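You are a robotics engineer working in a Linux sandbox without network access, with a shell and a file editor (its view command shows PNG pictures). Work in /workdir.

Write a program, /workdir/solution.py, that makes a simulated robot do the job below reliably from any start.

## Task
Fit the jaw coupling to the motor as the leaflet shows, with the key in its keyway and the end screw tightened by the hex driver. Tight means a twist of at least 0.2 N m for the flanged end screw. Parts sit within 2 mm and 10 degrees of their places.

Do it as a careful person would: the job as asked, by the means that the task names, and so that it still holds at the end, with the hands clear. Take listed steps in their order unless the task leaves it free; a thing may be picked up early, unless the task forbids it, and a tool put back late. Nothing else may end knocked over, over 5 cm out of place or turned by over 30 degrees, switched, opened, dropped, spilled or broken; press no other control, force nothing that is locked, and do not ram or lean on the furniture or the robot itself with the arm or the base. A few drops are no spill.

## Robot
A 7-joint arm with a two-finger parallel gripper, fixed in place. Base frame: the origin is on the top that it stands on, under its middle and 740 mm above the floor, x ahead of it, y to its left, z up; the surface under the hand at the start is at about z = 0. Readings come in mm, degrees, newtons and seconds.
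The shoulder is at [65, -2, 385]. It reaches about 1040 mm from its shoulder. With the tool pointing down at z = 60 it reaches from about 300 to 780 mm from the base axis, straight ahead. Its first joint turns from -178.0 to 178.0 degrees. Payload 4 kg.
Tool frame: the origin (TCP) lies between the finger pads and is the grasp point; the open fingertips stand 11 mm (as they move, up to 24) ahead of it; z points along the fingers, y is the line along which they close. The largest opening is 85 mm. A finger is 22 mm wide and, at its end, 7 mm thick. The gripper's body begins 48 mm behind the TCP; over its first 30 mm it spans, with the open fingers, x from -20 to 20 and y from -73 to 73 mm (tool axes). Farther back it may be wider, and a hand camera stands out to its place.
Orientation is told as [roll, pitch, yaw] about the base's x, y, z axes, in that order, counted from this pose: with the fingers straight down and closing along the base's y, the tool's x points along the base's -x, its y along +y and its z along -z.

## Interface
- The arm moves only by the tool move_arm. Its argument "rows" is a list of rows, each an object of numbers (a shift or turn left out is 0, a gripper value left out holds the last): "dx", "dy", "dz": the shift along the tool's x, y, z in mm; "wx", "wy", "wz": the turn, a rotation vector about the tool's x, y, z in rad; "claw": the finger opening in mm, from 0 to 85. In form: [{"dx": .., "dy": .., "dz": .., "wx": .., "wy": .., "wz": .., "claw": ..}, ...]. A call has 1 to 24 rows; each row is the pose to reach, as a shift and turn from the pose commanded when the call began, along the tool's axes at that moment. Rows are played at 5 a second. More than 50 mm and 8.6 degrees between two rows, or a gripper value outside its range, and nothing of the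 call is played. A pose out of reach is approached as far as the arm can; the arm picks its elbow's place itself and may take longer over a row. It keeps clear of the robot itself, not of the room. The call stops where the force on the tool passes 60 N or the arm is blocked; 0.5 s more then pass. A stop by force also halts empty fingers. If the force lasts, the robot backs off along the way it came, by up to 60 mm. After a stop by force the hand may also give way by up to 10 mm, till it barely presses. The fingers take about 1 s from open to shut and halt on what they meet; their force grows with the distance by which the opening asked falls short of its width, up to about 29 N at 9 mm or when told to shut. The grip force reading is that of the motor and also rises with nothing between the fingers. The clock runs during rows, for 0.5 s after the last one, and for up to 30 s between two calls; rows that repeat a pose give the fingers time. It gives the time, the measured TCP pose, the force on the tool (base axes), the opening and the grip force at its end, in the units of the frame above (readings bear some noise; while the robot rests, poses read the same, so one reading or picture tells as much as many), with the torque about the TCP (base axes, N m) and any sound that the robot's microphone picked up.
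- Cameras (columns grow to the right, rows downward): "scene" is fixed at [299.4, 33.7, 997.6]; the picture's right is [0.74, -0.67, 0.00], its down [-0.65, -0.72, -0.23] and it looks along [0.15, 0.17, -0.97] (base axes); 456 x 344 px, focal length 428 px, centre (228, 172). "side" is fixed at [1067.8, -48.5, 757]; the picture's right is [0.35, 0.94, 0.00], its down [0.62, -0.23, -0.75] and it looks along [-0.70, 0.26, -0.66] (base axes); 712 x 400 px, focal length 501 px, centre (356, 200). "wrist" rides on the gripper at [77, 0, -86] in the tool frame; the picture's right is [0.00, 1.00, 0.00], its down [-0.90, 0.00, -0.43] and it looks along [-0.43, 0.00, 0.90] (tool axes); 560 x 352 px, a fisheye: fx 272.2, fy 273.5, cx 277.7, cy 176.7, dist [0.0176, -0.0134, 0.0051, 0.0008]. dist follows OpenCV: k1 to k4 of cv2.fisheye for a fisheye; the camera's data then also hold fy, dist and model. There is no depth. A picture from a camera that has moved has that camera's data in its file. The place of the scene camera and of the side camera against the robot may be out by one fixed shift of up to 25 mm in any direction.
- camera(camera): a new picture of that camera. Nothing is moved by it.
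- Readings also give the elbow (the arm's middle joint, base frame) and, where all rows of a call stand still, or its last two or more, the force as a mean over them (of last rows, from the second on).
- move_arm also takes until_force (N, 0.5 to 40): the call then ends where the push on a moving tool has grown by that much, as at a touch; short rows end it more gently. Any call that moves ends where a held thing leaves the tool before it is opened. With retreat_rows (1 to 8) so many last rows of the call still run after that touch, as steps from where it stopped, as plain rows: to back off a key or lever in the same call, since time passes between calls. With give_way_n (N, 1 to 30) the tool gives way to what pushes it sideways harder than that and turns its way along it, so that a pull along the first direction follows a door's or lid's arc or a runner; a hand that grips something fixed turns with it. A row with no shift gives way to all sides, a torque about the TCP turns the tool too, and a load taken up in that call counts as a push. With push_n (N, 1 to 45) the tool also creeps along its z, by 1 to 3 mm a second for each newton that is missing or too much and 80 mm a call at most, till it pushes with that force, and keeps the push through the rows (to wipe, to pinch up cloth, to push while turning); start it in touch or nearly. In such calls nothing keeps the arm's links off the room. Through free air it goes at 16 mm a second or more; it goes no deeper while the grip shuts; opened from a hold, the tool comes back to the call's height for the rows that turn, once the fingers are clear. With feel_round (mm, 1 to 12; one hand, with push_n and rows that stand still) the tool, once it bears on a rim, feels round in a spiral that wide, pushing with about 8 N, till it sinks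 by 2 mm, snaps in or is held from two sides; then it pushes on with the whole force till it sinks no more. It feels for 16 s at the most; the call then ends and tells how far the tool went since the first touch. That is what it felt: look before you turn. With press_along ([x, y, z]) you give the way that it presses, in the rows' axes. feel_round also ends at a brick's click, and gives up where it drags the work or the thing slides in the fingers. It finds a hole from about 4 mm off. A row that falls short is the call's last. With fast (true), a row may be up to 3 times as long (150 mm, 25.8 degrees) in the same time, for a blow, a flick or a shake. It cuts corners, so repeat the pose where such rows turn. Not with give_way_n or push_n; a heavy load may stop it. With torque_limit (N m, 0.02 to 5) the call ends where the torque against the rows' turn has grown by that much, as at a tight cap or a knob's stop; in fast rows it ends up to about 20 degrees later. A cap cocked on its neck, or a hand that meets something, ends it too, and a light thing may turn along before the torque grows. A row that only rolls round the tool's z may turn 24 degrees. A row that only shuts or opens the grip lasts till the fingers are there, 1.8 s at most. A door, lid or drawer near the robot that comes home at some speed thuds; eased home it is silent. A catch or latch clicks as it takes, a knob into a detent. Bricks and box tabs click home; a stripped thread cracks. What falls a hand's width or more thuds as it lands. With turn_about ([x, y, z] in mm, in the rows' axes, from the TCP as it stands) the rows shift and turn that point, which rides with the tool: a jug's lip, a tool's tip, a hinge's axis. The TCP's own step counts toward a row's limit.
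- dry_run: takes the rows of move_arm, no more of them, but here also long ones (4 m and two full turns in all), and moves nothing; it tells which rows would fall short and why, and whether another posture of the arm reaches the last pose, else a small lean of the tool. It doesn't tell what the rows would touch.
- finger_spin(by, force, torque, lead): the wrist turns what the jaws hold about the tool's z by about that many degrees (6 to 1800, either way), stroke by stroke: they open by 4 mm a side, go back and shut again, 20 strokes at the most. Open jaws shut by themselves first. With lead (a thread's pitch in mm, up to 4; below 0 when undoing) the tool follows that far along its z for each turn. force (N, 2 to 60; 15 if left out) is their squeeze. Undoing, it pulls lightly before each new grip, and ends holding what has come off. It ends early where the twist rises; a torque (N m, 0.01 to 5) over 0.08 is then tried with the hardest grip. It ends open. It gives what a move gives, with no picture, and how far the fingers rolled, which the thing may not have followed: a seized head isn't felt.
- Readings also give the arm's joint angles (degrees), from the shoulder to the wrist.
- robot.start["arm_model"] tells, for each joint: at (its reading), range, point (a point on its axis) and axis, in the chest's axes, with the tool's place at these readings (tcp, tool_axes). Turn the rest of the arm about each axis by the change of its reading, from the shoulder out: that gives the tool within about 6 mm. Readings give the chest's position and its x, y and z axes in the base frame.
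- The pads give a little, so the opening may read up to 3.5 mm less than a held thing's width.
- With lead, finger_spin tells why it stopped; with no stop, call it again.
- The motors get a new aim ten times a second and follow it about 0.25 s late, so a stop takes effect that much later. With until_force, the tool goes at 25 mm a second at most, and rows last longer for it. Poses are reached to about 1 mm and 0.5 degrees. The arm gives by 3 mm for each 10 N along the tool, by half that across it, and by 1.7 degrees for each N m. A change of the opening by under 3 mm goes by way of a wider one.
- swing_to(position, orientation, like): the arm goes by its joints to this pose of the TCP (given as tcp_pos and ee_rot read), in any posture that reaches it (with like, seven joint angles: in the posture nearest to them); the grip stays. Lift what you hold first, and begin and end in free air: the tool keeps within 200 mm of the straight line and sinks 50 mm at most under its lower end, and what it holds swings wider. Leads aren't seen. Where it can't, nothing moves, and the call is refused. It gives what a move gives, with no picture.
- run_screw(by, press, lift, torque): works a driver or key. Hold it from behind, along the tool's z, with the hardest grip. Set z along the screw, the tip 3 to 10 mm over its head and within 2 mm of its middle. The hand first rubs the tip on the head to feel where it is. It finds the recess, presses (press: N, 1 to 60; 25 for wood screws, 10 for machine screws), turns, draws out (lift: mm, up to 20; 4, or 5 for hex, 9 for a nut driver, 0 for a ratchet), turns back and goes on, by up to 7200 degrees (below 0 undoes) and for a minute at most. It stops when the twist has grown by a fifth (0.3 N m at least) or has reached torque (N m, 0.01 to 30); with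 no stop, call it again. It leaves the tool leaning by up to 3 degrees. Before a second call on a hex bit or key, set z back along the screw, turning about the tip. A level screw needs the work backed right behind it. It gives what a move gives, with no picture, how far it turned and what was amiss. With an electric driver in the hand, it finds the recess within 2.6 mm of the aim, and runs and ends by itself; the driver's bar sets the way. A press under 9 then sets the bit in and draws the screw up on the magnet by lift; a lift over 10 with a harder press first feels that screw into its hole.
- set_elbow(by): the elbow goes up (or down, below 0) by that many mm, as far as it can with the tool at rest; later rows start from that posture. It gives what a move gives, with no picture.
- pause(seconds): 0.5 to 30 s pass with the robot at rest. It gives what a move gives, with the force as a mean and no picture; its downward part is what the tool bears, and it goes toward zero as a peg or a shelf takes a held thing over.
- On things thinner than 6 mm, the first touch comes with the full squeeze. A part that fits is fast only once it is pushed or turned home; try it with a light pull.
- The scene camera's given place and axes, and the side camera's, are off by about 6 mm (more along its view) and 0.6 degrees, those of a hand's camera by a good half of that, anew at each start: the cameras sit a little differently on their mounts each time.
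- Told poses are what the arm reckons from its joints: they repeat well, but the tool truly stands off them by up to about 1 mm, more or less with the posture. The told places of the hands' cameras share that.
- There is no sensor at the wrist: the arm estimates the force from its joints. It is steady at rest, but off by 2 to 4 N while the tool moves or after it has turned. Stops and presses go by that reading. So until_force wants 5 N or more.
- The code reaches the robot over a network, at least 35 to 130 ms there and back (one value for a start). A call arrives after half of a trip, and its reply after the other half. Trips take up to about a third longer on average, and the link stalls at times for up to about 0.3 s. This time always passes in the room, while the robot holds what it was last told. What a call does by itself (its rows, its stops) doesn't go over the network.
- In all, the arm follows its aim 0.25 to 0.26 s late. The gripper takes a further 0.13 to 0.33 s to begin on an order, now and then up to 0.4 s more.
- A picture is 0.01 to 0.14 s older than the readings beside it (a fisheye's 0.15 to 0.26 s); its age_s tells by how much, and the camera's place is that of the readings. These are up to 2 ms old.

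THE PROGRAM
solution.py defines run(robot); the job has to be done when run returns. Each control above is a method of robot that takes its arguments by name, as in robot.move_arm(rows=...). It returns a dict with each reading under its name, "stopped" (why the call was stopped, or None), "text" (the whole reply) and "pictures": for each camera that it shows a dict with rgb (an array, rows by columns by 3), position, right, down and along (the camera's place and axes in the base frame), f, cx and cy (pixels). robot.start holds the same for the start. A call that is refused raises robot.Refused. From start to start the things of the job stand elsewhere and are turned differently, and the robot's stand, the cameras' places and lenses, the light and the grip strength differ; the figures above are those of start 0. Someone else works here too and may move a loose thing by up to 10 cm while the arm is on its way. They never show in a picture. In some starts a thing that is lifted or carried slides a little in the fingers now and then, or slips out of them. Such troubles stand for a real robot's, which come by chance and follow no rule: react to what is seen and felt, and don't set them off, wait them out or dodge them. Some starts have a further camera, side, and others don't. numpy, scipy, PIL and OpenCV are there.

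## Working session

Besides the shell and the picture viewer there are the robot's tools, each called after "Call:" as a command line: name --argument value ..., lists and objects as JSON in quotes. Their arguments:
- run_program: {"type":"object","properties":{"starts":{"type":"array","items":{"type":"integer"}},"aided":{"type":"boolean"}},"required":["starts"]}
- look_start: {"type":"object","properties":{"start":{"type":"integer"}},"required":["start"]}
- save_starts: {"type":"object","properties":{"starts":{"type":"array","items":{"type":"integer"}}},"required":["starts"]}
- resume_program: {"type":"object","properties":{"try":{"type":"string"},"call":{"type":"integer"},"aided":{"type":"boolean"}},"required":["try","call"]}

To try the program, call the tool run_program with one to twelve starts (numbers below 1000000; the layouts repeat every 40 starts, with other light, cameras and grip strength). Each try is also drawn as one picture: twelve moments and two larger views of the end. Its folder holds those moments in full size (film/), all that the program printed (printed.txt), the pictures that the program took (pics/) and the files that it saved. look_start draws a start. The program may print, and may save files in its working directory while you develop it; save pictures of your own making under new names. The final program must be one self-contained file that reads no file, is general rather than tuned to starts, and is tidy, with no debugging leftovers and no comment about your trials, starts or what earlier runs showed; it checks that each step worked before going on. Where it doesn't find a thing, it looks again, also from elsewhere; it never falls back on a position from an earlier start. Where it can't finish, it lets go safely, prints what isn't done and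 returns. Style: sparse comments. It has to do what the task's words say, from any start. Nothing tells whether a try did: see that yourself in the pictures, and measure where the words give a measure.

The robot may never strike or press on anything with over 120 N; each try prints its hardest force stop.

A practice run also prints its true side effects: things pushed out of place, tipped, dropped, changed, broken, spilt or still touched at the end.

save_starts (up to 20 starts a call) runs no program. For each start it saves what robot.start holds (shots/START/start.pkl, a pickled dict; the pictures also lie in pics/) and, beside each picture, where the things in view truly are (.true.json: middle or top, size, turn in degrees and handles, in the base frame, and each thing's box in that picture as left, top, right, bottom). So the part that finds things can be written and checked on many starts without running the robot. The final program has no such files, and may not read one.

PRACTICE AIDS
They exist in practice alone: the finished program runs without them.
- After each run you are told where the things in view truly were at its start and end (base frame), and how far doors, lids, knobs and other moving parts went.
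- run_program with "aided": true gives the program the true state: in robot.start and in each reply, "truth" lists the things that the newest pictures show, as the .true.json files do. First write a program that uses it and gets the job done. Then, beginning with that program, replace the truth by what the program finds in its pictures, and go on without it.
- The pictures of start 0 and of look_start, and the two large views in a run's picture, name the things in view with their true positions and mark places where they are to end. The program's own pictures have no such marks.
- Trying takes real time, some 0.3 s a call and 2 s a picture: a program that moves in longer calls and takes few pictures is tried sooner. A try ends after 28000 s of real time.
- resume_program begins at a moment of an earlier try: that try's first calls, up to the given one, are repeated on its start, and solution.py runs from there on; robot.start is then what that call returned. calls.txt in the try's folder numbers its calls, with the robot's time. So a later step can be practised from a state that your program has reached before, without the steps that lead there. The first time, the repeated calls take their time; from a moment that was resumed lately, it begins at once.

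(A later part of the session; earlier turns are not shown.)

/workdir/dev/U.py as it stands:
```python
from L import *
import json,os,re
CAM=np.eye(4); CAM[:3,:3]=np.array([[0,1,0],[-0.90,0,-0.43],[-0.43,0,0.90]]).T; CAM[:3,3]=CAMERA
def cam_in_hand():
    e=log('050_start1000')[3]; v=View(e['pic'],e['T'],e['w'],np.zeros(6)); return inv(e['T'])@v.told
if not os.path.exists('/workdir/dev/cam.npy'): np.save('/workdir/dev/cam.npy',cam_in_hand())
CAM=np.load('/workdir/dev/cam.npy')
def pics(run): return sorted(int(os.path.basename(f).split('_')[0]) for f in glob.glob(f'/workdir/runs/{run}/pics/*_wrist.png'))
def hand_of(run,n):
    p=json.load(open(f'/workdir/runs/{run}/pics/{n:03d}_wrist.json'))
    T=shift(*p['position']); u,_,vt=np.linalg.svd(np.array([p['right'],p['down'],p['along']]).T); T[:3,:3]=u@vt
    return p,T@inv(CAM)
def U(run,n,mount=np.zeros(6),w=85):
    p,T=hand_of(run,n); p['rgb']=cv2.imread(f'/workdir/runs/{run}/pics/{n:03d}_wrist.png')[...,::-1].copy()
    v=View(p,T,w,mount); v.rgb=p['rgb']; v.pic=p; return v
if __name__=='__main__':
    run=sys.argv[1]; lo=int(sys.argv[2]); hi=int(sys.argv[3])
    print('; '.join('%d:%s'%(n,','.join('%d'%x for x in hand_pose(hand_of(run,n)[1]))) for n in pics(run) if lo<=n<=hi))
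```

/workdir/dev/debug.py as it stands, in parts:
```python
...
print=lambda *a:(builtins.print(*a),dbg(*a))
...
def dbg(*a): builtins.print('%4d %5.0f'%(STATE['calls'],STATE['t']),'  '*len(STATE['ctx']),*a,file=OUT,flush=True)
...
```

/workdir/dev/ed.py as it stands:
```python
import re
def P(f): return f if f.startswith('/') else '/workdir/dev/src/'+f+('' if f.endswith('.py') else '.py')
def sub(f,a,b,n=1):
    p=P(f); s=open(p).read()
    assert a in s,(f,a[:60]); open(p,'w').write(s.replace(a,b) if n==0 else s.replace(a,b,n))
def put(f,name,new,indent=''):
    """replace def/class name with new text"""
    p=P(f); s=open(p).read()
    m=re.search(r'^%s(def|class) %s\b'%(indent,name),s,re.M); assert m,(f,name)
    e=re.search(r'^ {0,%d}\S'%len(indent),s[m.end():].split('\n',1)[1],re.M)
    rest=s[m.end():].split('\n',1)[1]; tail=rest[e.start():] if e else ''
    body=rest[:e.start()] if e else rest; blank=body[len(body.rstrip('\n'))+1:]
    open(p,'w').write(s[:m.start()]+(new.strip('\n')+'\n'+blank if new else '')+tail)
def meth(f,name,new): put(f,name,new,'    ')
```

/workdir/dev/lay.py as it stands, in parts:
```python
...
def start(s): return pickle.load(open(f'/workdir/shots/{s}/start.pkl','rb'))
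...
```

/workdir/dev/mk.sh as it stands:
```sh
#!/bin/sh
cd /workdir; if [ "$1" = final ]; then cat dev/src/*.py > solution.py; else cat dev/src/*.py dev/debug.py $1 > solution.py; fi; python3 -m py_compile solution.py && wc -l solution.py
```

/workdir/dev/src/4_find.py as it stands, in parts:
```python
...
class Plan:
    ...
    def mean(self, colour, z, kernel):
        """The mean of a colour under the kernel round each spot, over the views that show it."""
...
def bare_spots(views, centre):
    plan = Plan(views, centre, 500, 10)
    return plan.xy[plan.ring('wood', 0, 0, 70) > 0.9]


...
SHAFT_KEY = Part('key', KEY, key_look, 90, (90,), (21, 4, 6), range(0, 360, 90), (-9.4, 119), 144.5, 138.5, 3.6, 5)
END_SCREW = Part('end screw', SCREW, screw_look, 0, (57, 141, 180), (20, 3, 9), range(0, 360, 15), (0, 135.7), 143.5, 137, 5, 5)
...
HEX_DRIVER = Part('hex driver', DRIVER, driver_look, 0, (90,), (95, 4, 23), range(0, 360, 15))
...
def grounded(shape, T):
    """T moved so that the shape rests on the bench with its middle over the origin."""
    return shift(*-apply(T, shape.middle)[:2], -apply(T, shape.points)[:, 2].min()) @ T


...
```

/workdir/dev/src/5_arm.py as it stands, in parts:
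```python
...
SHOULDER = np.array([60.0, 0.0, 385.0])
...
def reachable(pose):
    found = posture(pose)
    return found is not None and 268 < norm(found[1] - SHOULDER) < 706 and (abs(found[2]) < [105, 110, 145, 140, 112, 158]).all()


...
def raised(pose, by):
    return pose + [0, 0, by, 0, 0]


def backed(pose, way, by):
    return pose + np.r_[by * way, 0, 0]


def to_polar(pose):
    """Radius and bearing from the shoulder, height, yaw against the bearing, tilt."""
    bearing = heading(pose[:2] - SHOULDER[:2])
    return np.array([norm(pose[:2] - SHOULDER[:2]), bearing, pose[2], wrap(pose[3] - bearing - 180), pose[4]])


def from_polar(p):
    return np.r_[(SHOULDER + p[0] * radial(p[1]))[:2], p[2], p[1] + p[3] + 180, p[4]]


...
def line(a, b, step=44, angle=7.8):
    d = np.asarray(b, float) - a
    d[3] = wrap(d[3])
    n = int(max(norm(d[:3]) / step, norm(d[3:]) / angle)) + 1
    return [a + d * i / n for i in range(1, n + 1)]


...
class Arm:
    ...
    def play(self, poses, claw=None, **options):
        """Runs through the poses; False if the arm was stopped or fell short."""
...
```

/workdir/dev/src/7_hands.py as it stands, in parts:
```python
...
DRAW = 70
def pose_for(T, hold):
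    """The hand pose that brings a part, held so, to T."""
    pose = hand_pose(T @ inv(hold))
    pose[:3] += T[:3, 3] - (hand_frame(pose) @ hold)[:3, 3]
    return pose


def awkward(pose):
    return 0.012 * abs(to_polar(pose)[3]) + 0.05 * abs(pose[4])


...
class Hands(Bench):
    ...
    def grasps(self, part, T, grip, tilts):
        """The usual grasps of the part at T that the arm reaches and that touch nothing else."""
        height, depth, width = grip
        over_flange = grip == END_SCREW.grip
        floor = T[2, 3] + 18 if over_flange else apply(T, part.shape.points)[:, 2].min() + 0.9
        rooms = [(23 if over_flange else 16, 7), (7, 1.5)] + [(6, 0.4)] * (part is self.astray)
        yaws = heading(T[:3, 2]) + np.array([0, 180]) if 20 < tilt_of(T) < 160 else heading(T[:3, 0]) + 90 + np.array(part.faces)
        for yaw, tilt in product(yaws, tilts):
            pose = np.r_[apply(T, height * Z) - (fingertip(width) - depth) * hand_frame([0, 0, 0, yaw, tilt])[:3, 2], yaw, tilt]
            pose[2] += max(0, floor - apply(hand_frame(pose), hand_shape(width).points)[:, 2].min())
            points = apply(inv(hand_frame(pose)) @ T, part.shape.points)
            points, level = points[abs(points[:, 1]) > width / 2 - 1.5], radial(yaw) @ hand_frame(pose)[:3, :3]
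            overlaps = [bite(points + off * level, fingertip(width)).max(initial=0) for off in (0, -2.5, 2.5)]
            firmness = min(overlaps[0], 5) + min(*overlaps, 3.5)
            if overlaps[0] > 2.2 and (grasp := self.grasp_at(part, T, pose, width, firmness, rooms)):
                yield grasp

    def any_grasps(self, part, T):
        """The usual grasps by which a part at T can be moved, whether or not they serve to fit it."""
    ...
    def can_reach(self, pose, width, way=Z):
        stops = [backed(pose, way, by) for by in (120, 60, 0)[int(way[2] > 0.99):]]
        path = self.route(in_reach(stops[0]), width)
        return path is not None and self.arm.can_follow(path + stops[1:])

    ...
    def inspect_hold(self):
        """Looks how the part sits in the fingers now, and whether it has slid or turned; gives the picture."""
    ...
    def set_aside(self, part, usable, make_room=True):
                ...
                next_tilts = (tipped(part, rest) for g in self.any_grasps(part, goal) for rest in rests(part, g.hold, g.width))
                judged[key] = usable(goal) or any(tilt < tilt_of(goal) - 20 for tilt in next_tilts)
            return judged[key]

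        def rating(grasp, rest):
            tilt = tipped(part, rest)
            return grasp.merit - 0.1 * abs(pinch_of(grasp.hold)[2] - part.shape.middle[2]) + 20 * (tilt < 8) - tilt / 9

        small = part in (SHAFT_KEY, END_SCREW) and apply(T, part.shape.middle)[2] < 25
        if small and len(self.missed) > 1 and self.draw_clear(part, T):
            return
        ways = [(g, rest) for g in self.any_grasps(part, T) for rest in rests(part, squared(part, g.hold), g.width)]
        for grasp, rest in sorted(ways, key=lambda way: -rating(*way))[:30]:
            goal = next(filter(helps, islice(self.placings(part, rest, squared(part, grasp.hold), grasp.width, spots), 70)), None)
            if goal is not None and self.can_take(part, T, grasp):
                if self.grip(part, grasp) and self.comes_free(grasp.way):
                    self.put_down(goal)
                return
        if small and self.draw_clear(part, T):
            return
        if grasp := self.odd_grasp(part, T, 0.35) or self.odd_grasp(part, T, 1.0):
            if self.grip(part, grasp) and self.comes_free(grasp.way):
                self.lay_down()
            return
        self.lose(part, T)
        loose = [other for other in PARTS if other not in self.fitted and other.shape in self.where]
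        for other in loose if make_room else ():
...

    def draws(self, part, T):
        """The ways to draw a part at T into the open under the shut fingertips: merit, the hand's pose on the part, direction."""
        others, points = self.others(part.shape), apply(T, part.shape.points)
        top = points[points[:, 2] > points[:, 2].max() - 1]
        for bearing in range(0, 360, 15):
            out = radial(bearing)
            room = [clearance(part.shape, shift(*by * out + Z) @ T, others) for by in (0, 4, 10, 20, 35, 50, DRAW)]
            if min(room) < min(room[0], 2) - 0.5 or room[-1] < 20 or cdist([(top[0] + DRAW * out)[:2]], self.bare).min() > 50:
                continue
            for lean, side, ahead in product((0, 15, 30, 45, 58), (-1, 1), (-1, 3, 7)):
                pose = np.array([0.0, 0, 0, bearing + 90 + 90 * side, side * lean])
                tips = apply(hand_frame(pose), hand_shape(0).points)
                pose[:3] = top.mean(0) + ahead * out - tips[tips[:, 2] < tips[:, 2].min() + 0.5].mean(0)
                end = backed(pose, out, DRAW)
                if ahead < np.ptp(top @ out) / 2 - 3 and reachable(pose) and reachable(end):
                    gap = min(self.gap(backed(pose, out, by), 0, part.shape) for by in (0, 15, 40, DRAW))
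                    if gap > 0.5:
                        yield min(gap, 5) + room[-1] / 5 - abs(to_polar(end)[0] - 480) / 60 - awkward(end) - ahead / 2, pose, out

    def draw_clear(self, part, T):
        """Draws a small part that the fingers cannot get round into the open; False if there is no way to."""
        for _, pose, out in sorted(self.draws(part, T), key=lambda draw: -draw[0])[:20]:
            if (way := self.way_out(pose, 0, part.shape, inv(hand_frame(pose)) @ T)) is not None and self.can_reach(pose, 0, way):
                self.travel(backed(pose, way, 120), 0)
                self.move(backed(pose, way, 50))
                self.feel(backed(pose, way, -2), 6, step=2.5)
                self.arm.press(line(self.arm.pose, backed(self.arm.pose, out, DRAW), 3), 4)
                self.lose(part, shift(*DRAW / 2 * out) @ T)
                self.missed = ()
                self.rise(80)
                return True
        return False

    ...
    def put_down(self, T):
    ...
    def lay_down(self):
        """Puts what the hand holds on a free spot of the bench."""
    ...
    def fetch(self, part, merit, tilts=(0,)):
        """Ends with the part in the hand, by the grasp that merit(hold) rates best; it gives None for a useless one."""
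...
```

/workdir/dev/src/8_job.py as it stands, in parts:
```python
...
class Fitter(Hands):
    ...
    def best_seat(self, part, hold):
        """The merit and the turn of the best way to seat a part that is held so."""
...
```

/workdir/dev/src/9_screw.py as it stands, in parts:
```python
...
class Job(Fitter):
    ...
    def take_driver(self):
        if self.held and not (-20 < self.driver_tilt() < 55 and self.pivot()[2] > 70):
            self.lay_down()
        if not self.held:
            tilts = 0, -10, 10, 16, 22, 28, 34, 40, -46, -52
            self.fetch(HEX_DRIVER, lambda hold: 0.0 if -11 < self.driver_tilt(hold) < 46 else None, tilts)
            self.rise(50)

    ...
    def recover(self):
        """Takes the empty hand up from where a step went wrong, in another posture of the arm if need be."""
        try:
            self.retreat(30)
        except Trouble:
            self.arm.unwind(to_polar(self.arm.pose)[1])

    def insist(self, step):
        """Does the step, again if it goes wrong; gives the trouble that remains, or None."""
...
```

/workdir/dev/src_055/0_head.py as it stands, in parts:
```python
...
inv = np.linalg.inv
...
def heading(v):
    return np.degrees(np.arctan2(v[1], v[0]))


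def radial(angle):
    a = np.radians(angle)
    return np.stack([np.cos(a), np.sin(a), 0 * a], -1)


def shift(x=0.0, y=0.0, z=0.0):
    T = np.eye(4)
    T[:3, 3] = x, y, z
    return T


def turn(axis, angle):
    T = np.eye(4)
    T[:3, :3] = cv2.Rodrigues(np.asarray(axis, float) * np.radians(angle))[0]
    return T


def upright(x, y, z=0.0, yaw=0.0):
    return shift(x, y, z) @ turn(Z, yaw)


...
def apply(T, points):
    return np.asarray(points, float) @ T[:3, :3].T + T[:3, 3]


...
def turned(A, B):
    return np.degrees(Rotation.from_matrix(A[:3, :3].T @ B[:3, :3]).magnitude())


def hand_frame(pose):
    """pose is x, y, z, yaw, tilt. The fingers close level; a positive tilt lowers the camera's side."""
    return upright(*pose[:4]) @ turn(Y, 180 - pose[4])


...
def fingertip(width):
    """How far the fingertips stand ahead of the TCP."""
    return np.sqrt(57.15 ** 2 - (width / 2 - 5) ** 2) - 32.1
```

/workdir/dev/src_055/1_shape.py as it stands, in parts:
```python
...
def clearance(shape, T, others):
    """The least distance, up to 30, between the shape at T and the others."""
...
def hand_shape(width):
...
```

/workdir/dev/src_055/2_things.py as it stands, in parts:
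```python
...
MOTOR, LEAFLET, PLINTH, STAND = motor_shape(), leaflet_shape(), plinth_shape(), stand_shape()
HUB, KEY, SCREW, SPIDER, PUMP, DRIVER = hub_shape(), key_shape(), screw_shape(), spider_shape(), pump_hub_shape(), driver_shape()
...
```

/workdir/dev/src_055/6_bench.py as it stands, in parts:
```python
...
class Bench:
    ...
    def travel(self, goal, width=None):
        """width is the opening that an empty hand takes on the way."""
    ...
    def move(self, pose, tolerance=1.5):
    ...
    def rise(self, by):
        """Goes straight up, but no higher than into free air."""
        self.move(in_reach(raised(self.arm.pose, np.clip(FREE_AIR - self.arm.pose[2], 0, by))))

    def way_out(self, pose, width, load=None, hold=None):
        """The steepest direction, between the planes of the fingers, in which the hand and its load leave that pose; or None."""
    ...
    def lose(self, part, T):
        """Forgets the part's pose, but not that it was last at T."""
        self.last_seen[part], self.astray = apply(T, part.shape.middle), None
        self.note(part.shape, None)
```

View /tmp/keys.png

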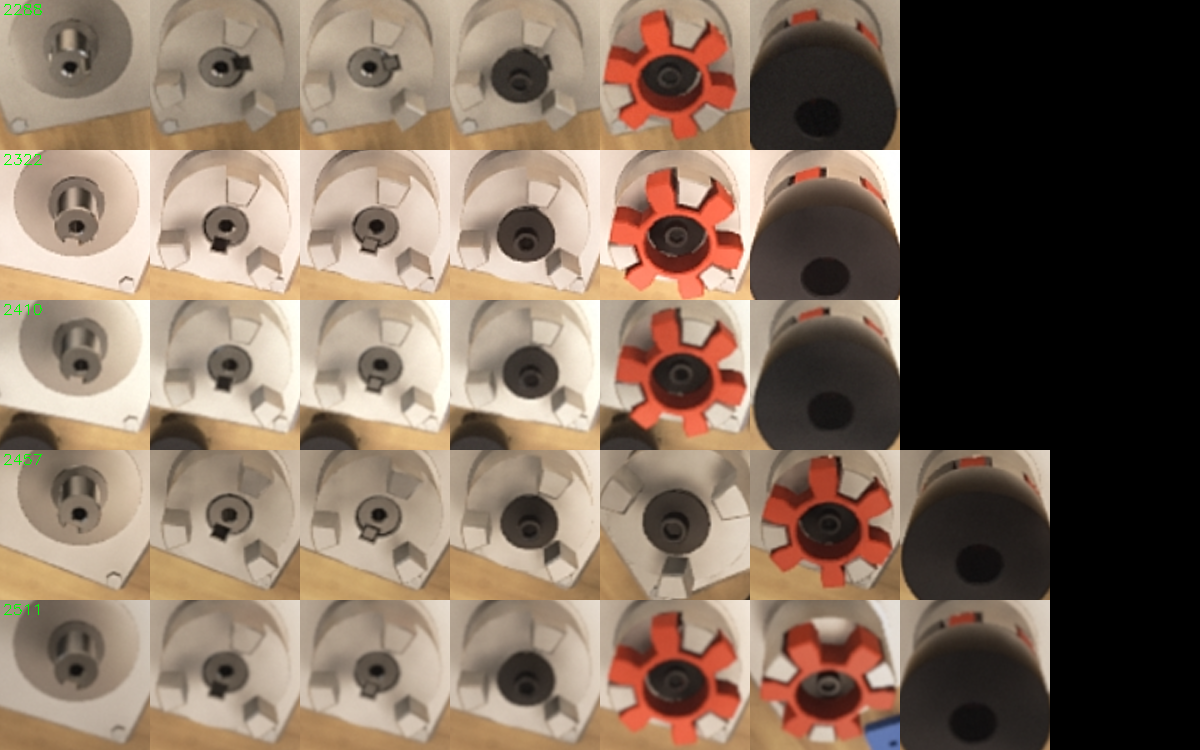

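View /workdir/runs/056_start2364/film.png

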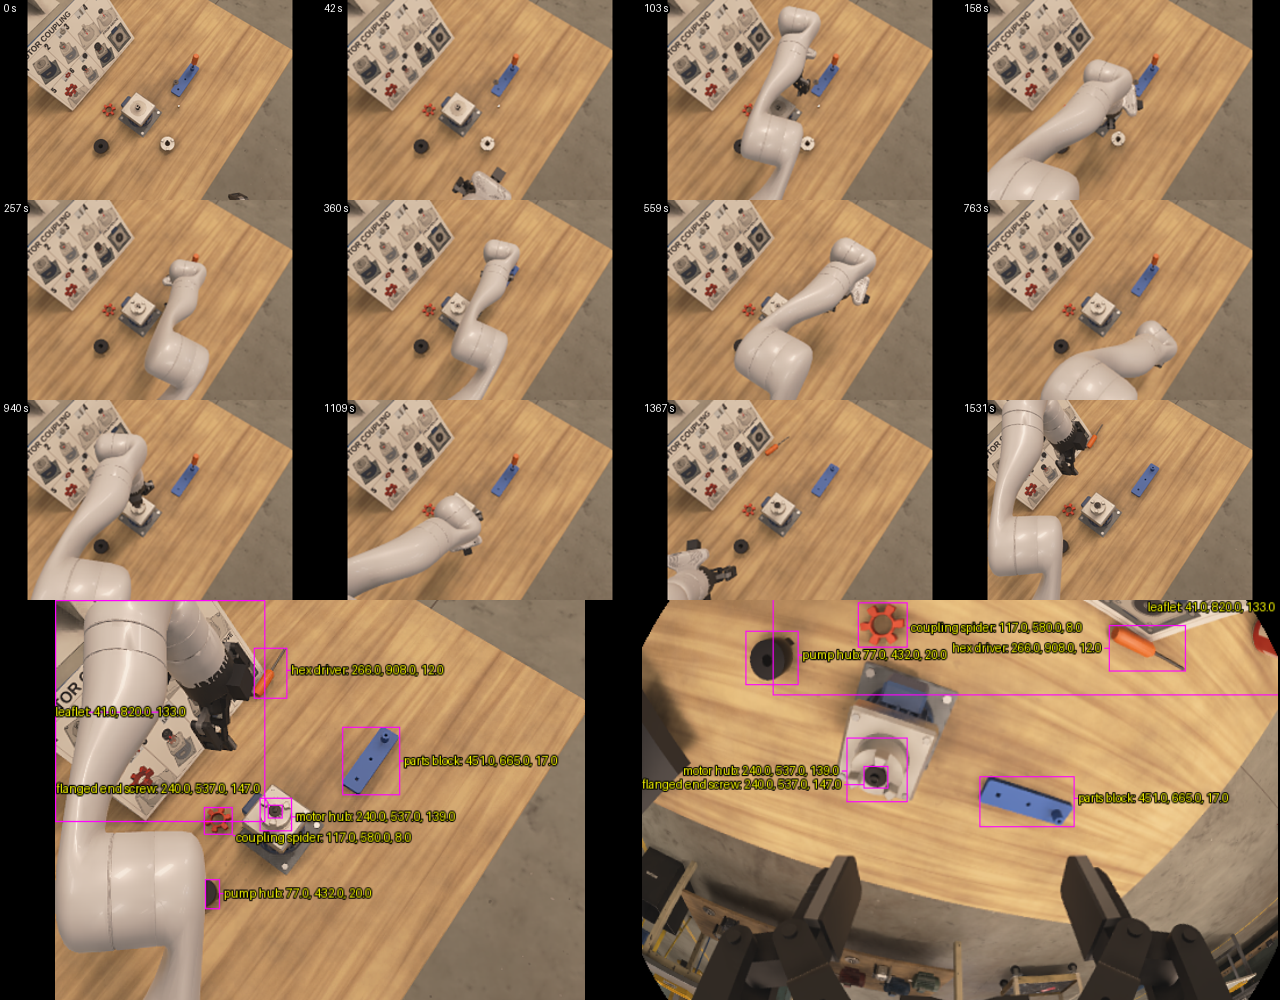

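```bash
cd /workdir/dev; python3 - <<'E'
import cv2,numpy as np
r='/workdir/runs/056_start2364/pics/%03d_wrist.png'
ns=[281,284,291,303,319,325,335,1130,1138,1141,1145,1157]
ims=[]
for n in ns:
    im=cv2.resize(cv2.imread(r%n),(420,264),interpolation=cv2.INTER_AREA); cv2.putText(im,str(n),(4,18),0,0.6,(0,255,0),2); ims.append(im)
cv2.imwrite('/tmp/a.png',np.vstack([np.hstack(ims[i:i+3]) for i in range(0,12,3)]))
E
awk '$1>=266 && $1<=325' ../runs/056_start2364/calls.txt | awk '{printf "%s:%s:%s ",$1,$2,substr($4,1,4)}'; echo;  awk '$1>=1075 && $1<=1110' ../runs/056_start2364/calls.txt | awk '{printf "%s:%s:%s ",$1,$2,substr($4,1,4)}'
```

```text
266:328.1:move 267:329.1:move 268:329.2:dry_ 269:332.8:move 270:333.9:paus 271:334.0:came 272:334.1:dry_ 273:337.4:move 274:338.4:paus 275:338.5:came 276:338.6:dry_ 277:341.9:move 278:342.9:paus 279:343.0:came 280:346.5:dry_ 281:349.3:move 282:350.4:paus 283:350.5:came 284:351.6:move 285:352.6:paus 286:352.7:came 287:353.6:move 288:354.4:move 289:355.3:move 290:358.3:move 291:359.4:paus 292:359.4:came 293:360.3:move 294:361.1:move 295:362.6:move 296:363.9:move 297:364.9:move 298:365.2:dry_ 299:369.0:move 300:370.1:paus 301:370.2:came 302:370.3:dry_ 303:373.5:move 304:374.6:paus 305:374.8:came 306:374.9:dry_ 307:378.1:move 308:379.2:paus 309:379.3:came 310:380.7:dry_ 311:385.1:move 312:386.1:move 313:386.9:move 314:387.7:move 315:392.6:move 316:398.0:move 317:399.1:move 318:399.9:move 319:400.0:dry_ 320:402.4:move 321:403.5:paus 322:403.6:came 323:403.7:dry_ 324:406.9:move 325:408.0:paus 
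1075:1390.4:came 1076:1391.3:dry_ 1077:1393.2:move 1078:1394.3:paus 1079:1394.4:came 1080:1395.4:move 1081:1396.5:paus 1082:1396.6:came 1083:1397.6:move 1084:1400.6:move 1085:1401.6:paus 1086:1401.7:came 1087:1402.7:move 1088:1403.5:move 1089:1404.2:move 1090:1405.0:move 1091:1407.4:move 1092:1409.4:move 1093:1410.5:move 1094:1410.7:dry_ 1095:1416.4:move 1096:1417.2:move 1097:1418.4:paus 1098:1418.5:came 1099:1418.7:dry_ 1100:1422.7:move 1101:1423.8:paus 1102:1423.9:came 1103:1424.1:dry_ 1104:1427.3:move 1105:1428.4:paus 1106:1428.5:came 1107:1431.2:move 1108:1431.4:dry_ 1109:1436.8:move 1110:1437.9:paus 
```

View /tmp/a.png

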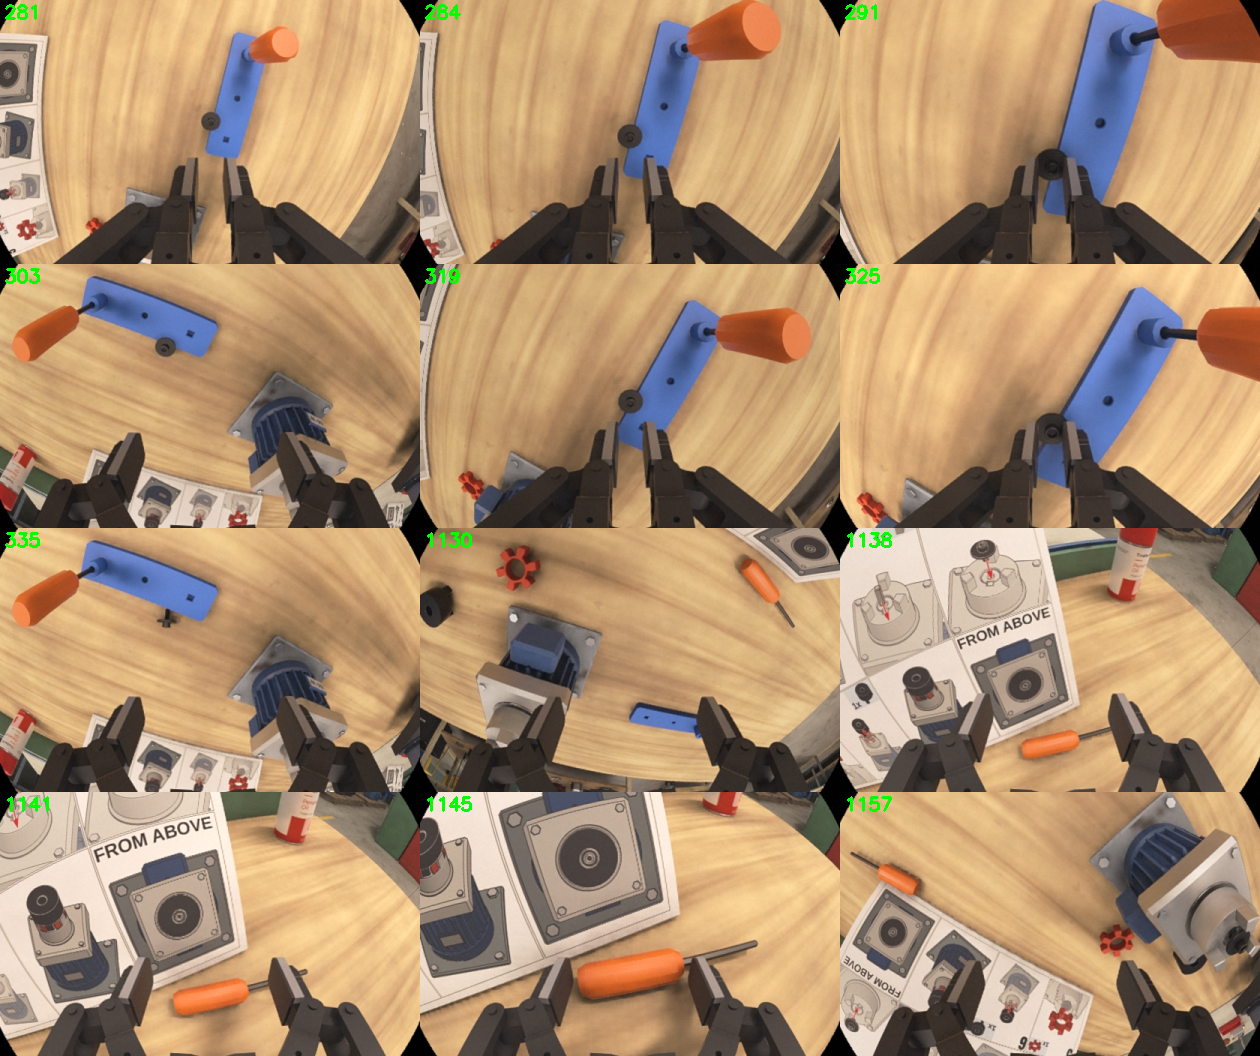

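```bash
cd /workdir/dev; cat > x_s.py <<'E'

_claw=Arm.claw
def claw(self,w):
    _claw(self,w); dbg('CLAW',w,'->',self.width,self.pose,self.force)
Arm.claw=claw
def _run(robot):
    job=Job(robot); job.insist(job.find_all); job.before=[],{}
    job.fetch(END_SCREW,lambda hold:job.best_seat(END_SCREW,hold)[0]); job.rise(40); job.inspect_hold(); job.lay_down()
E
./mk.sh /workdir/dev/x_s.py; grep -h -A12 "mount end screw" ../runs/04[568]_start{4,164,204,44,124}/dbg.txt 2>/dev/null | grep -E "grip|inspect" | head; grep -h -A8 "mount end screw" ../runs/04[0-8]_start*/dbg.txt | grep "<grip" | awk '{print $4,$(NF-2)}' | sort | uniq -c | sort -rn | head -20
```

```text
2193 solution.py
 195   250      <grip True polar [741.  62.  44.  -2.  -8.] w 9.5/16
 200   256        <inspect_hold #41 hold [-3.67 -0.02 43.76] pitch 8.5 err[-0.4  0.1  0.5] yaw0 tilt 0/1 a0.64
 209   269    <grip False polar [644.  55. 162.   5.   0.] w 25.2/25
 204   249      <grip False polar [739.  62. 104.  -2.  -8.] w 16.0/16
 232   282      <grip True polar [741.  62.  44.  13.  -8.] w 8.3/32
     18 True 0.]
     10 True -0.]
      3 True -8.]
      2 True 30.]
      2 True -14.]
      2 False 8.]
      2 False -0.]
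      1 True 15.]
      1 True -45.]
      1 True -22.]
      1 False 14.]
      1 False 0.]
      1 False -8.]
      1 False -55.]
      1 False -14.]
```

Call:
run_program --starts '[2364,2404]' --aided true

```text
start 2364: the program ran to its end; ended at 310 s after 232 calls; force stops 0; side effects: none; picture: runs/057_start2364/film.png
truly, at the start (base frame, mm): motor hub middle [331.0, 406.0, 20.0], turned 173.0 degrees; shaft key middle [402.0, 549.0, 12.0], turned 105.0 degrees; coupling spider middle [117.0, 580.0, 8.0], turned -113.0 degrees; pump hub middle [77.0, 432.0, 20.0], turned -167.0 degrees; flanged end screw middle [408.0, 657.0, 11.0], turned -72.0 degrees
truly, at the end (base frame, mm): motor hub middle [331.0, 406.0, 20.0], turned 173.0 degrees; shaft key middle [402.0, 549.0, 12.0], turned 105.0 degrees; coupling spider middle [117.0, 580.0, 8.0], turned -113.0 degrees; pump hub middle [77.0, 432.0, 20.0], turned -167.0 degrees; flanged end screw middle [479.0, 504.0, 11.0], turned -138.0 degrees; parts block middle [450.0, 666.0, 17.0], turned 47.0 degrees; hex driver middle [488.0, 706.0, 71.0], turned 47.0 degrees
ENDED Slip('the end screw slipped out of the fingers')

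start 2404: the program ran to its end; ended at 242 s after 197 calls; force stops 0; side effects: none; picture: runs/057_start2404/film.png
truly, at the start (base frame, mm): motor hub middle [331.0, 406.0, 20.0], turned 173.0 degrees; coupling spider middle [117.0, 580.0, 8.0], turned -113.0 degrees; pump hub middle [77.0, 432.0, 20.0], turned -167.0 degrees; flanged end screw middle [408.0, 657.0, 11.0], turned -72.0 degrees
truly, at the end (base frame, mm): motor hub middle [331.0, 406.0, 20.0], turned 173.0 degrees; shaft key middle [402.0, 549.0, 12.0], turned 105.0 degrees; coupling spider middle [117.0, 580.0, 8.0], turned -113.0 degrees; pump hub middle [77.0, 432.0, 20.0], turned -167.0 degrees; flanged end screw middle [437.0, 450.0, 11.0], turned 30.0 degrees; parts block middle [450.0, 666.0, 17.0], turned 47.0 degrees; hex driver middle [488.0, 706.0, 71.0], turned 47.0 degrees
```

```bash
cd /workdir; for s in 2364 2404; do echo == $s; sed 's/  */ /g; s/array//g' runs/057_start$s/dbg.txt | cut -c1-170 | grep -v "unwind\|Traceback\|File\|^ *[a-z]" | head -48; done
```

```text
== 2364
 59 66 set_aside end screw 
 63 92 <follow #14 True err[ 0.8 -1.6 0.2] yaw0 tilt 0/0
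 66 95 <follow #15 True err[ 0.8 -1.4 0.2] yaw0 tilt 0/0
 68 99 <feel False left [ 0.57 -0.63 -0.79] foot F [1.2 1. 2.5]
 74 103 CLAW 0 -> 0.0 [ 405.2 654.4 45.5 -119.8 -7.8] [1.7 1.2 1.4]
 75 104 CLAW 16 -> 16.0 [ 405.1 654.6 43.5 -119.8 -7.8] [ 3.1 1.1 -0.1]
 76 106 <grip False polar [739. 62. 104. -2. -8.] w 16.0/16
 76 106 search end screw
 88 119 <examine #19 True err[-0.7 -0.3 0.1] yaw0 tilt 0/0
 88 119 set_aside end screw 
 92 127 <follow #20 True err[-0.3 -1.3 0.3] yaw0 tilt 0/0
 95 129 <follow #21 True err[-0.1 -1.3 0.4] yaw0 tilt 0/0
 97 133 <feel False left [ 0.32 -0.19 -0.64] foot F [-0.2 1.6 1.5]
 104 138 CLAW 0 -> 0.0 [407.1 654. 45.4 -90.01 -8.1 ] [0.7 0.8 3.4]
 105 140 CLAW 16 -> 16.0 [407.1 654. 43.8 -90.01 -8.1 ] [0.6 0.1 1.4]
 106 141 <grip False polar [740. 62. 104. 28. -8.] w 16.0/16
 106 141 search end screw
 118 155 <examine #25 True err[-1. -0.2 0. ] yaw0 tilt 0/0
 118 155 set_aside end screw 
 122 167 <feel False left [-0.19 -1.06 0.09] foot F [ 1.1 -0.2 2.5]
 124 173 <draw_clear (True, ([700., 66., 113., -51., -15.]))
 124 173 search end screw
 136 186 <examine #28 True err[-0.6 -0.4 0.2] yaw0 tilt 57/56
 136 186 set_aside end screw 
 140 198 <feel False left [ 0.68 -0.26 -0.48] foot F [1.2 1.4 1.1]
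 142 204 <draw_clear (True, ([686., 65., 108., -35., -15.]))
 142 204 search end screw
 154 217 <examine #31 True err[-1.1 0.2 0.6] yaw0 tilt 141/141
 154 217 set_aside end screw 
 154 217 <draw_clear (False, ([694., 65., 158., 79., 12.]))
 155 217 <odd_grasp (0.35, ([729., 64., 33., 66., -15.]), 22, 9)
 158 225 <follow #32 True err[-0.5 -0.4 0.6] yaw0 tilt 141/141
 161 227 <follow #33 True err[-0.1 -0.4 0.6] yaw0 tilt 141/141
 163 231 <feel False left [-0.4 0.3 -0.06] foot F [-0.3 -0.8 -1.5]
 170 237 CLAW 0 -> 20.7 [376.3 655.2 33.4 -54.55 -15.5 ] [ 1.1 0.4 -0.5]
 170 237 <grip True polar [728. 64. 33. 61. -16.] w 20.7/29
 171 239 <feel False left [0.2 0.5 0.4] foot 30.8 F [-0.1 0.1 -0.2]
 172 239 lay_down
 174 240 put_down [465.6 492.3 20.6] y-35
 177 245 <inspect_hold #35 hold [-6.97 9.4 11.36] pitch -166.5 err[1.9 0.1 1. ] yaw0 tilt 141/140 a0.88
 178 248 <feel False left [-0.18 0.08 -0.25] foot 26.3 F [ 0.3 -1.8 0.1]
 179 250 <feel False left [ 0.32 -0.22 0.05] foot 18.2 F [ 0.5 0.9 -1. ]
 180 252 CLAW 30.4 -> 30.8 [ 459.5 500.6 30.8 -120.12 -13.2 ] [ 0.6 1.5 -0.8]
 182 254 set_aside end screw 
 186 260 <follow #36 True err[ 0.8 -0. 0.9] yaw0 tilt 141/180
 189 262 <follow #37 True err[1.3 0.3 0.8] yaw0 tilt 141/180
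 191 266 <feel False left [-0.02 -0.37 -0.85] foot F [0.2 3.2 1.6]
 198 272 CLAW 0 -> 0.0 [ 441.2 507.2 25.9 -209.64 -45.3 ] [0.3 3.9 0. ]
== 2404
 59 61 set_aside end screw 
 63 85 <follow #14 True err[-0.3 -0.3 0.2] yaw0 tilt 0/0
 66 88 <follow #15 True err[-0.2 -0.1 0.3] yaw0 tilt 0/0
 71 94 <feel False left [-0.28 0.26 -0.45] foot F [-0.4 0.3 -0.1]
 78 99 CLAW 0 -> 0.0 [ 407. 654.9 46.5 -120.1 -8.2] [ 0.3 -1. 2.8]
 79 100 CLAW 16 -> 16.1 [ 406.3 654.4 44.3 -120.1 -8.2] [-0.7 -0.2 -0.5]
 80 101 <grip False polar [740. 62. 104. -2. -8.] w 16.1/16
 80 101 search end screw
 92 115 <examine #19 True err[ 0.4 0.1 -0. ] yaw0 tilt 0/0
 92 115 set_aside end screw 
 96 122 <follow #20 True err[0.3 0.1 0.3] yaw0 tilt 0/0
 99 124 <follow #21 True err[0.4 0.3 0.3] yaw0 tilt 0/0
 102 128 <feel False left [-0.26 0.18 0.23] foot F [-1. -0.5 -0.2]
 109 134 CLAW 0 -> 8.4 [ 407.5 655.1 45.1 -105.06 -8.1 ] [-0.4 -0.6 0.2]
 109 134 <grip True polar [742. 62. 45. 13. -8.] w 8.4/16
 110 135 <feel False left [-1.1 0.3 -0.7] foot 9.5 F [ 0.9 1. -0.8]
 111 136 put_down [466.8 499.4 0. ] y-15
 114 139 <inspect_hold #23 hold [-2.93 0. 44.94] pitch 8.1 err[0.7 0.2 0.3] yaw0 tilt 0/5 a0.86
 115 142 <feel False left [ 0.1 0.4 -0.2] foot 5.8 F [ 0.2 -0.2 -0.2]
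 116 145 <feel False left [-0.3 -0.1 2.6] foot 0.1 F [-0.1 -0.1 3.3]
 117 146 CLAW 20.4 -> 21.1 [ 465.1 496. 43.1 -120.11 -8.1 ] [-0.7 -0.8 0.7]
 123 152 <follow #24 False err[-7.2 8.1 3.2] yaw0 tilt 0/56
 123 152 <grip False polar [644. 51. 163. -6. -0.] w 31.9/32
 123 152 search end screw
 135 165 <examine #27 True err[ 0.1 -0.1 0.5] yaw0 tilt 57/56
 135 165 set_aside end screw 
 139 173 <follow #28 True err[0.3 0.2 0.5] yaw0 tilt 57/56
 142 175 <follow #29 True err[0.5 0.2 0.5] yaw0 tilt 57/56
 144 179 <feel False left [ 0.64 0.09 -0.1 ] foot F [ 0.9 -1.1 0.1]
 151 184 CLAW 0 -> 23.1 [ 445.9 499. 31.5 -174. -14.8] [ 1. -1.4 0. ]
 151 184 <grip True polar [631. 52. 32. -46. -15.] w 23.1/40
 152 186 <feel False left [-0.2 0.2 0.7] foot 13.1 F [-0.4 1. -1.1]
 153 187 put_down [436.8 449.4 0. ] y-60
 156 193 <inspect_hold #31 hold [10.47 0.09 32.84] pitch -42.2 err[-0.2 -0.2 1. ] yaw0 tilt 0/1 a0.80
 157 195 <feel False left [-0.14 -0.02 -0.15] foot 5.9 F [ 0.5 -0.9 0. ]
 158 198 <feel False left [1.06 0.08 3.45] foot 1.0 F [-1.2 -1.6 5.3]
 159 200 CLAW 35.1 -> 35.2 [430.6 461.8 32.2 -59.93 42.5 ] [ 0. 0.5 -0.8]
 167 210 <follow #32 True err[-0.3 -0.4 0.2] yaw0 tilt 0/0
 170 212 <follow #33 True err[-0.4 -0.3 0.1] yaw0 tilt 0/0
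 175 218 <feel False left [ 0.12 0.42 -0.34] foot F [-0.3 -0.8 0.3]
 182 224 CLAW 0 -> 8.4 [ 438.8 449.4 43.4 -134.8 -0.2] [-1.1 -0.3 0.2]
 182 224 <grip True polar [588. 50. 43. -5. -0.] w 8.4/32
 185 226 <inspect_hold #35 hold [-1.01 0.02 43.39] pitch 0.3 err[ 1.3 0.1 -0.2] yaw0 tilt 0/1 a0.68
 185 226 lay_down
 187 227 put_down [436.8 449.3 0. ] y-45
 190 230 <inspect_hold #36 hold [-0.44 -0.01 43.53] pitch 0.1 err[ 0.4 -0.2 0.3] yaw0 tilt 0/1 a0.75
 191 233 <feel False left [0.41 0.17 1.05] foot 7.1 F [-0.5 -0.4 -0.6]
 192 236 <feel False left [0.31 0.97 2.35] foot -0.1 F [-1.4 -1.6 5. ]
```

```bash
cd /workdir/dev; cat > p4.py <<'E'
from ed import *
sub('7_hands','''            pose = np.r_[apply(T, height * Z) - (fingertip(width) - depth) * hand_frame([0, 0, 0, yaw, tilt])[:3, 2], yaw, tilt]
''','''            aside = -6 * np.sign(tilt) * over_flange  # the low corner of leaning pads comes near the head
            pose = np.r_[apply(hand_frame([*apply(T, height * Z), yaw, tilt]), [aside, 0, depth - fingertip(width)]), yaw, tilt]
''')
sub('7_hands','''        small = part in (SHAFT_KEY, END_SCREW) and apply(T, part.shape.middle)[2] < 25
        if small and len(self.missed) > 1''','''        slim = part in (SHAFT_KEY, END_SCREW, HEX_DRIVER) and apply(T, part.shape.middle)[2] < 25
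        if slim and len(self.missed) > 1''')
sub('7_hands','if small and self.draw_clear(part, T):','if slim and self.draw_clear(part, T):')
meth('7_hands','draws','''    def draws(self, part, T):
        """The ways to draw a part at T into the open with the shut fingertips: merit, the hand's pose on the part, direction."""
        others, points = self.others(part.shape), apply(T, part.shape.points)
        top = points[points[:, 2] > points[:, 2].max() - 1]
        # the driver's handle rolls, so the fingertips hook behind it and may sink to the bench
        aheads, sinks = ((-9, -4), (0, top[:, 2].min() - 1)) if part is HEX_DRIVER else ((-1, 3, 7), (0,))
        for bearing in range(0, 360, 15):
            out = radial(bearing)
            room = [clearance(part.shape, shift(*by * out + Z) @ T, others) for by in (0, 4, 10, 20, 35, 50, DRAW)]
            if min(room) < min(room[0], 2) - 0.5 or room[-1] < 20 or cdist([(top[0] + DRAW * out)[:2]], self.bare).min() > 80:
                continue
            for lean, side, ahead in product((0, 15, 30, 45, 58), (-1, 1), aheads):
                pose = np.array([0.0, 0, 0, bearing + 90 + 90 * side, side * lean])
                tips = apply(hand_frame(pose), hand_shape(0).points)
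                pose[:3] = top.mean(0) + ahead * out - tips[tips[:, 2] < tips[:, 2].min() + 0.5].mean(0)
                end = backed(pose, out, DRAW)
                if ahead < np.ptp(top @ out) / 2 - 3 and reachable(pose) and reachable(end):
                    path = (backed(raised(pose, -sink), out, by) for sink, by in product(sinks, (0, 15, 40, DRAW)))
                    gap = min(self.gap(p, 0, part.shape) for p in path)
                    if gap > 0.5:
                        yield min(gap, 5) + room[-1] / 5 - abs(to_polar(end)[0] - 480) / 30 - awkward(end) - ahead / 2, pose, out
''')
sub('7_hands','"""Draws a small part that the fingers cannot get round into the open; False if there is no way to."""','"""Draws a part that the fingers cannot get round into the open; False if there is no way to."""')
E
python3 p4.py
cat > x_far.py <<'E'

_claw=Arm.claw
def claw(self,w):
    _claw(self,w); dbg('CLAW',w,'->',self.width,self.pose,self.force)
Arm.claw=claw
def _run(robot):
    import zlib
    rng=np.random.default_rng(zlib.crc32(np.asarray(robot.start['pictures']['wrist']['rgb']).tobytes()))
    job=Job(robot); job.insist(job.survey)
    def screw():
        if not job.held: job.fetch(END_SCREW,lambda hold:job.best_seat(END_SCREW,hold)[0])
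        job.rise(40); job.inspect_hold(); job.lay_down()
    if to_polar(np.r_[job.where[SCREW][:3,3],0,0])[0]>690: job.insist(screw)
    def away():
        job.take_driver(); job.lay_down(); T=job.where[DRIVER]
        def lane(b): return max(cdist([(SHOULDER+r*radial(b))[:2]],job.bare).min() for r in range(600,860,20))
        b=min(range(-80,90,2),key=lane); dbg('LANE',b,lane(b))
        job.fetch(HEX_DRIVER,lambda hold:0.0,(0,)); job.rise(50)
        rest=upright(*(SHOULDER+640*radial(b))[:2],0,b+rng.choice([90,-90])+rng.uniform(-15,15))@grounded(DRIVER,turn(Y,90))
        rest=min((rest@turn(Z,a) for a in range(0,360,2)),key=lambda S:turned(hand_frame(pose_for(S,job.hold)),S@inv(job.hold))+abs(pose_for(S,job.hold)[4]))
        job.put_down(rest); h=apply(job.where.pop(DRIVER),88*Z); b=heading(h-SHOULDER); far=rng.uniform(800,850)
        P=lambda r,z:from_polar([r,b,z,0,-45])
        job.travel(P(560,120),30); job.move(P(560,30)); job.arm.play(line(job.arm.pose,P(far-25,30),5)); job.arm.play([P(far-70,60)]); job.rise(100)
        job.lose(HEX_DRIVER,shift(*(SHOULDER+far*radial(b))[:2])); dbg('PUSHED',far,b)
    try: away()
    except Trouble as e: dbg('away failed',e); job.recover()
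    dbg('GAVE UP' if job.insist(job.take_driver) else 'REGAINED')
E
./mk.sh /workdir/dev/x_far.py; python3 - <<'E'
from U import *
class Fake:
    def __init__(s,pose): s.pose=pose; s.width=85; s.T=hand_frame(pose)
    def can_follow(s,p): return True
j=Job.__new__(Job); j.arm=Fake(from_polar([480,60,300,0,0])); j.held=j.hold=j.astray=None
j.where={PLINTH:np.eye(4),MOTOR:upright(240,537,0,45),LEAFLET:upright(41,820,0,47),STAND:upright(488,706,0,47)}
run='056_start2364'; j.bare=bare_spots([U(run,n) for n in pics(run)[1:15]],np.array([240,537,0.]))
for x,y,a in ((275,828,-10),(266,908,-36),(400,780,60),(420,760,-30)):
    T=upright(x,y,0,a+180)@grounded(DRIVER,turn(Y,90)); j.where[DRIVER]=T; t=time.time(); ds=sorted(j.draws(HEX_DRIVER,T),key=lambda d:-d[0])
    ok=[d for d in ds[:20] if (w:=j.way_out(d[1],0,DRIVER,inv(hand_frame(d[1]))@T)) is not None and j.can_reach(d[1],0,w)]
    print((x,y,a),len(ds),len(ok),ok and (round(ok[0][0],1),to_polar(ok[0][1]).round(),round(heading(ok[0][2]))),'%.0fs'%(time.time()-t))
T=upright(408,657); j.where[SCREW]=T
for g in sorted(j.any_grasps(END_SCREW,T),key=lambda g:-g.merit)[:6]: print(to_polar(pose_for(T,g.hold)).round(1),g.width,g.opening,round(g.merit,1),apply(g.hold,22.5*Z).round(1))
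E
```

```text
2216 solution.py
(275, 828, -10) 8 8 (np.float64(3.1), array([853.,  78.,  49.,  -3., -45.]), -105) 1s
(266, 908, -36) 0 0 [] 0s
(400, 780, 60) 15 15 (np.float64(4.8), array([823.,  67.,  50.,  -7., -30.]), -120) 1s
(420, 760, -30) 0 0 [] 0s
[746.3  62.1  44.3  -2.1  -8. ] 9 32 18.2 [-5.9 -0.  21.2]
[746.3  62.1  44.3  12.9  -8. ] 9 32 18.1 [-5.9  0.  21.2]
[746.2  62.   44.3 -17.   -8. ] 9 32 18.0 [-5.9  0.  21.2]
[744.   62.1  45.   -2.1 -14. ] 9 32 17.6 [-5.9 -0.  21.7]
[743.9  62.1  45.   12.9 -14. ] 9 32 17.5 [-5.9 -0.  21.7]
[743.9  62.1  45.  -17.1 -14. ] 9 32 17.5 [-5.9  0.  21.7]
```

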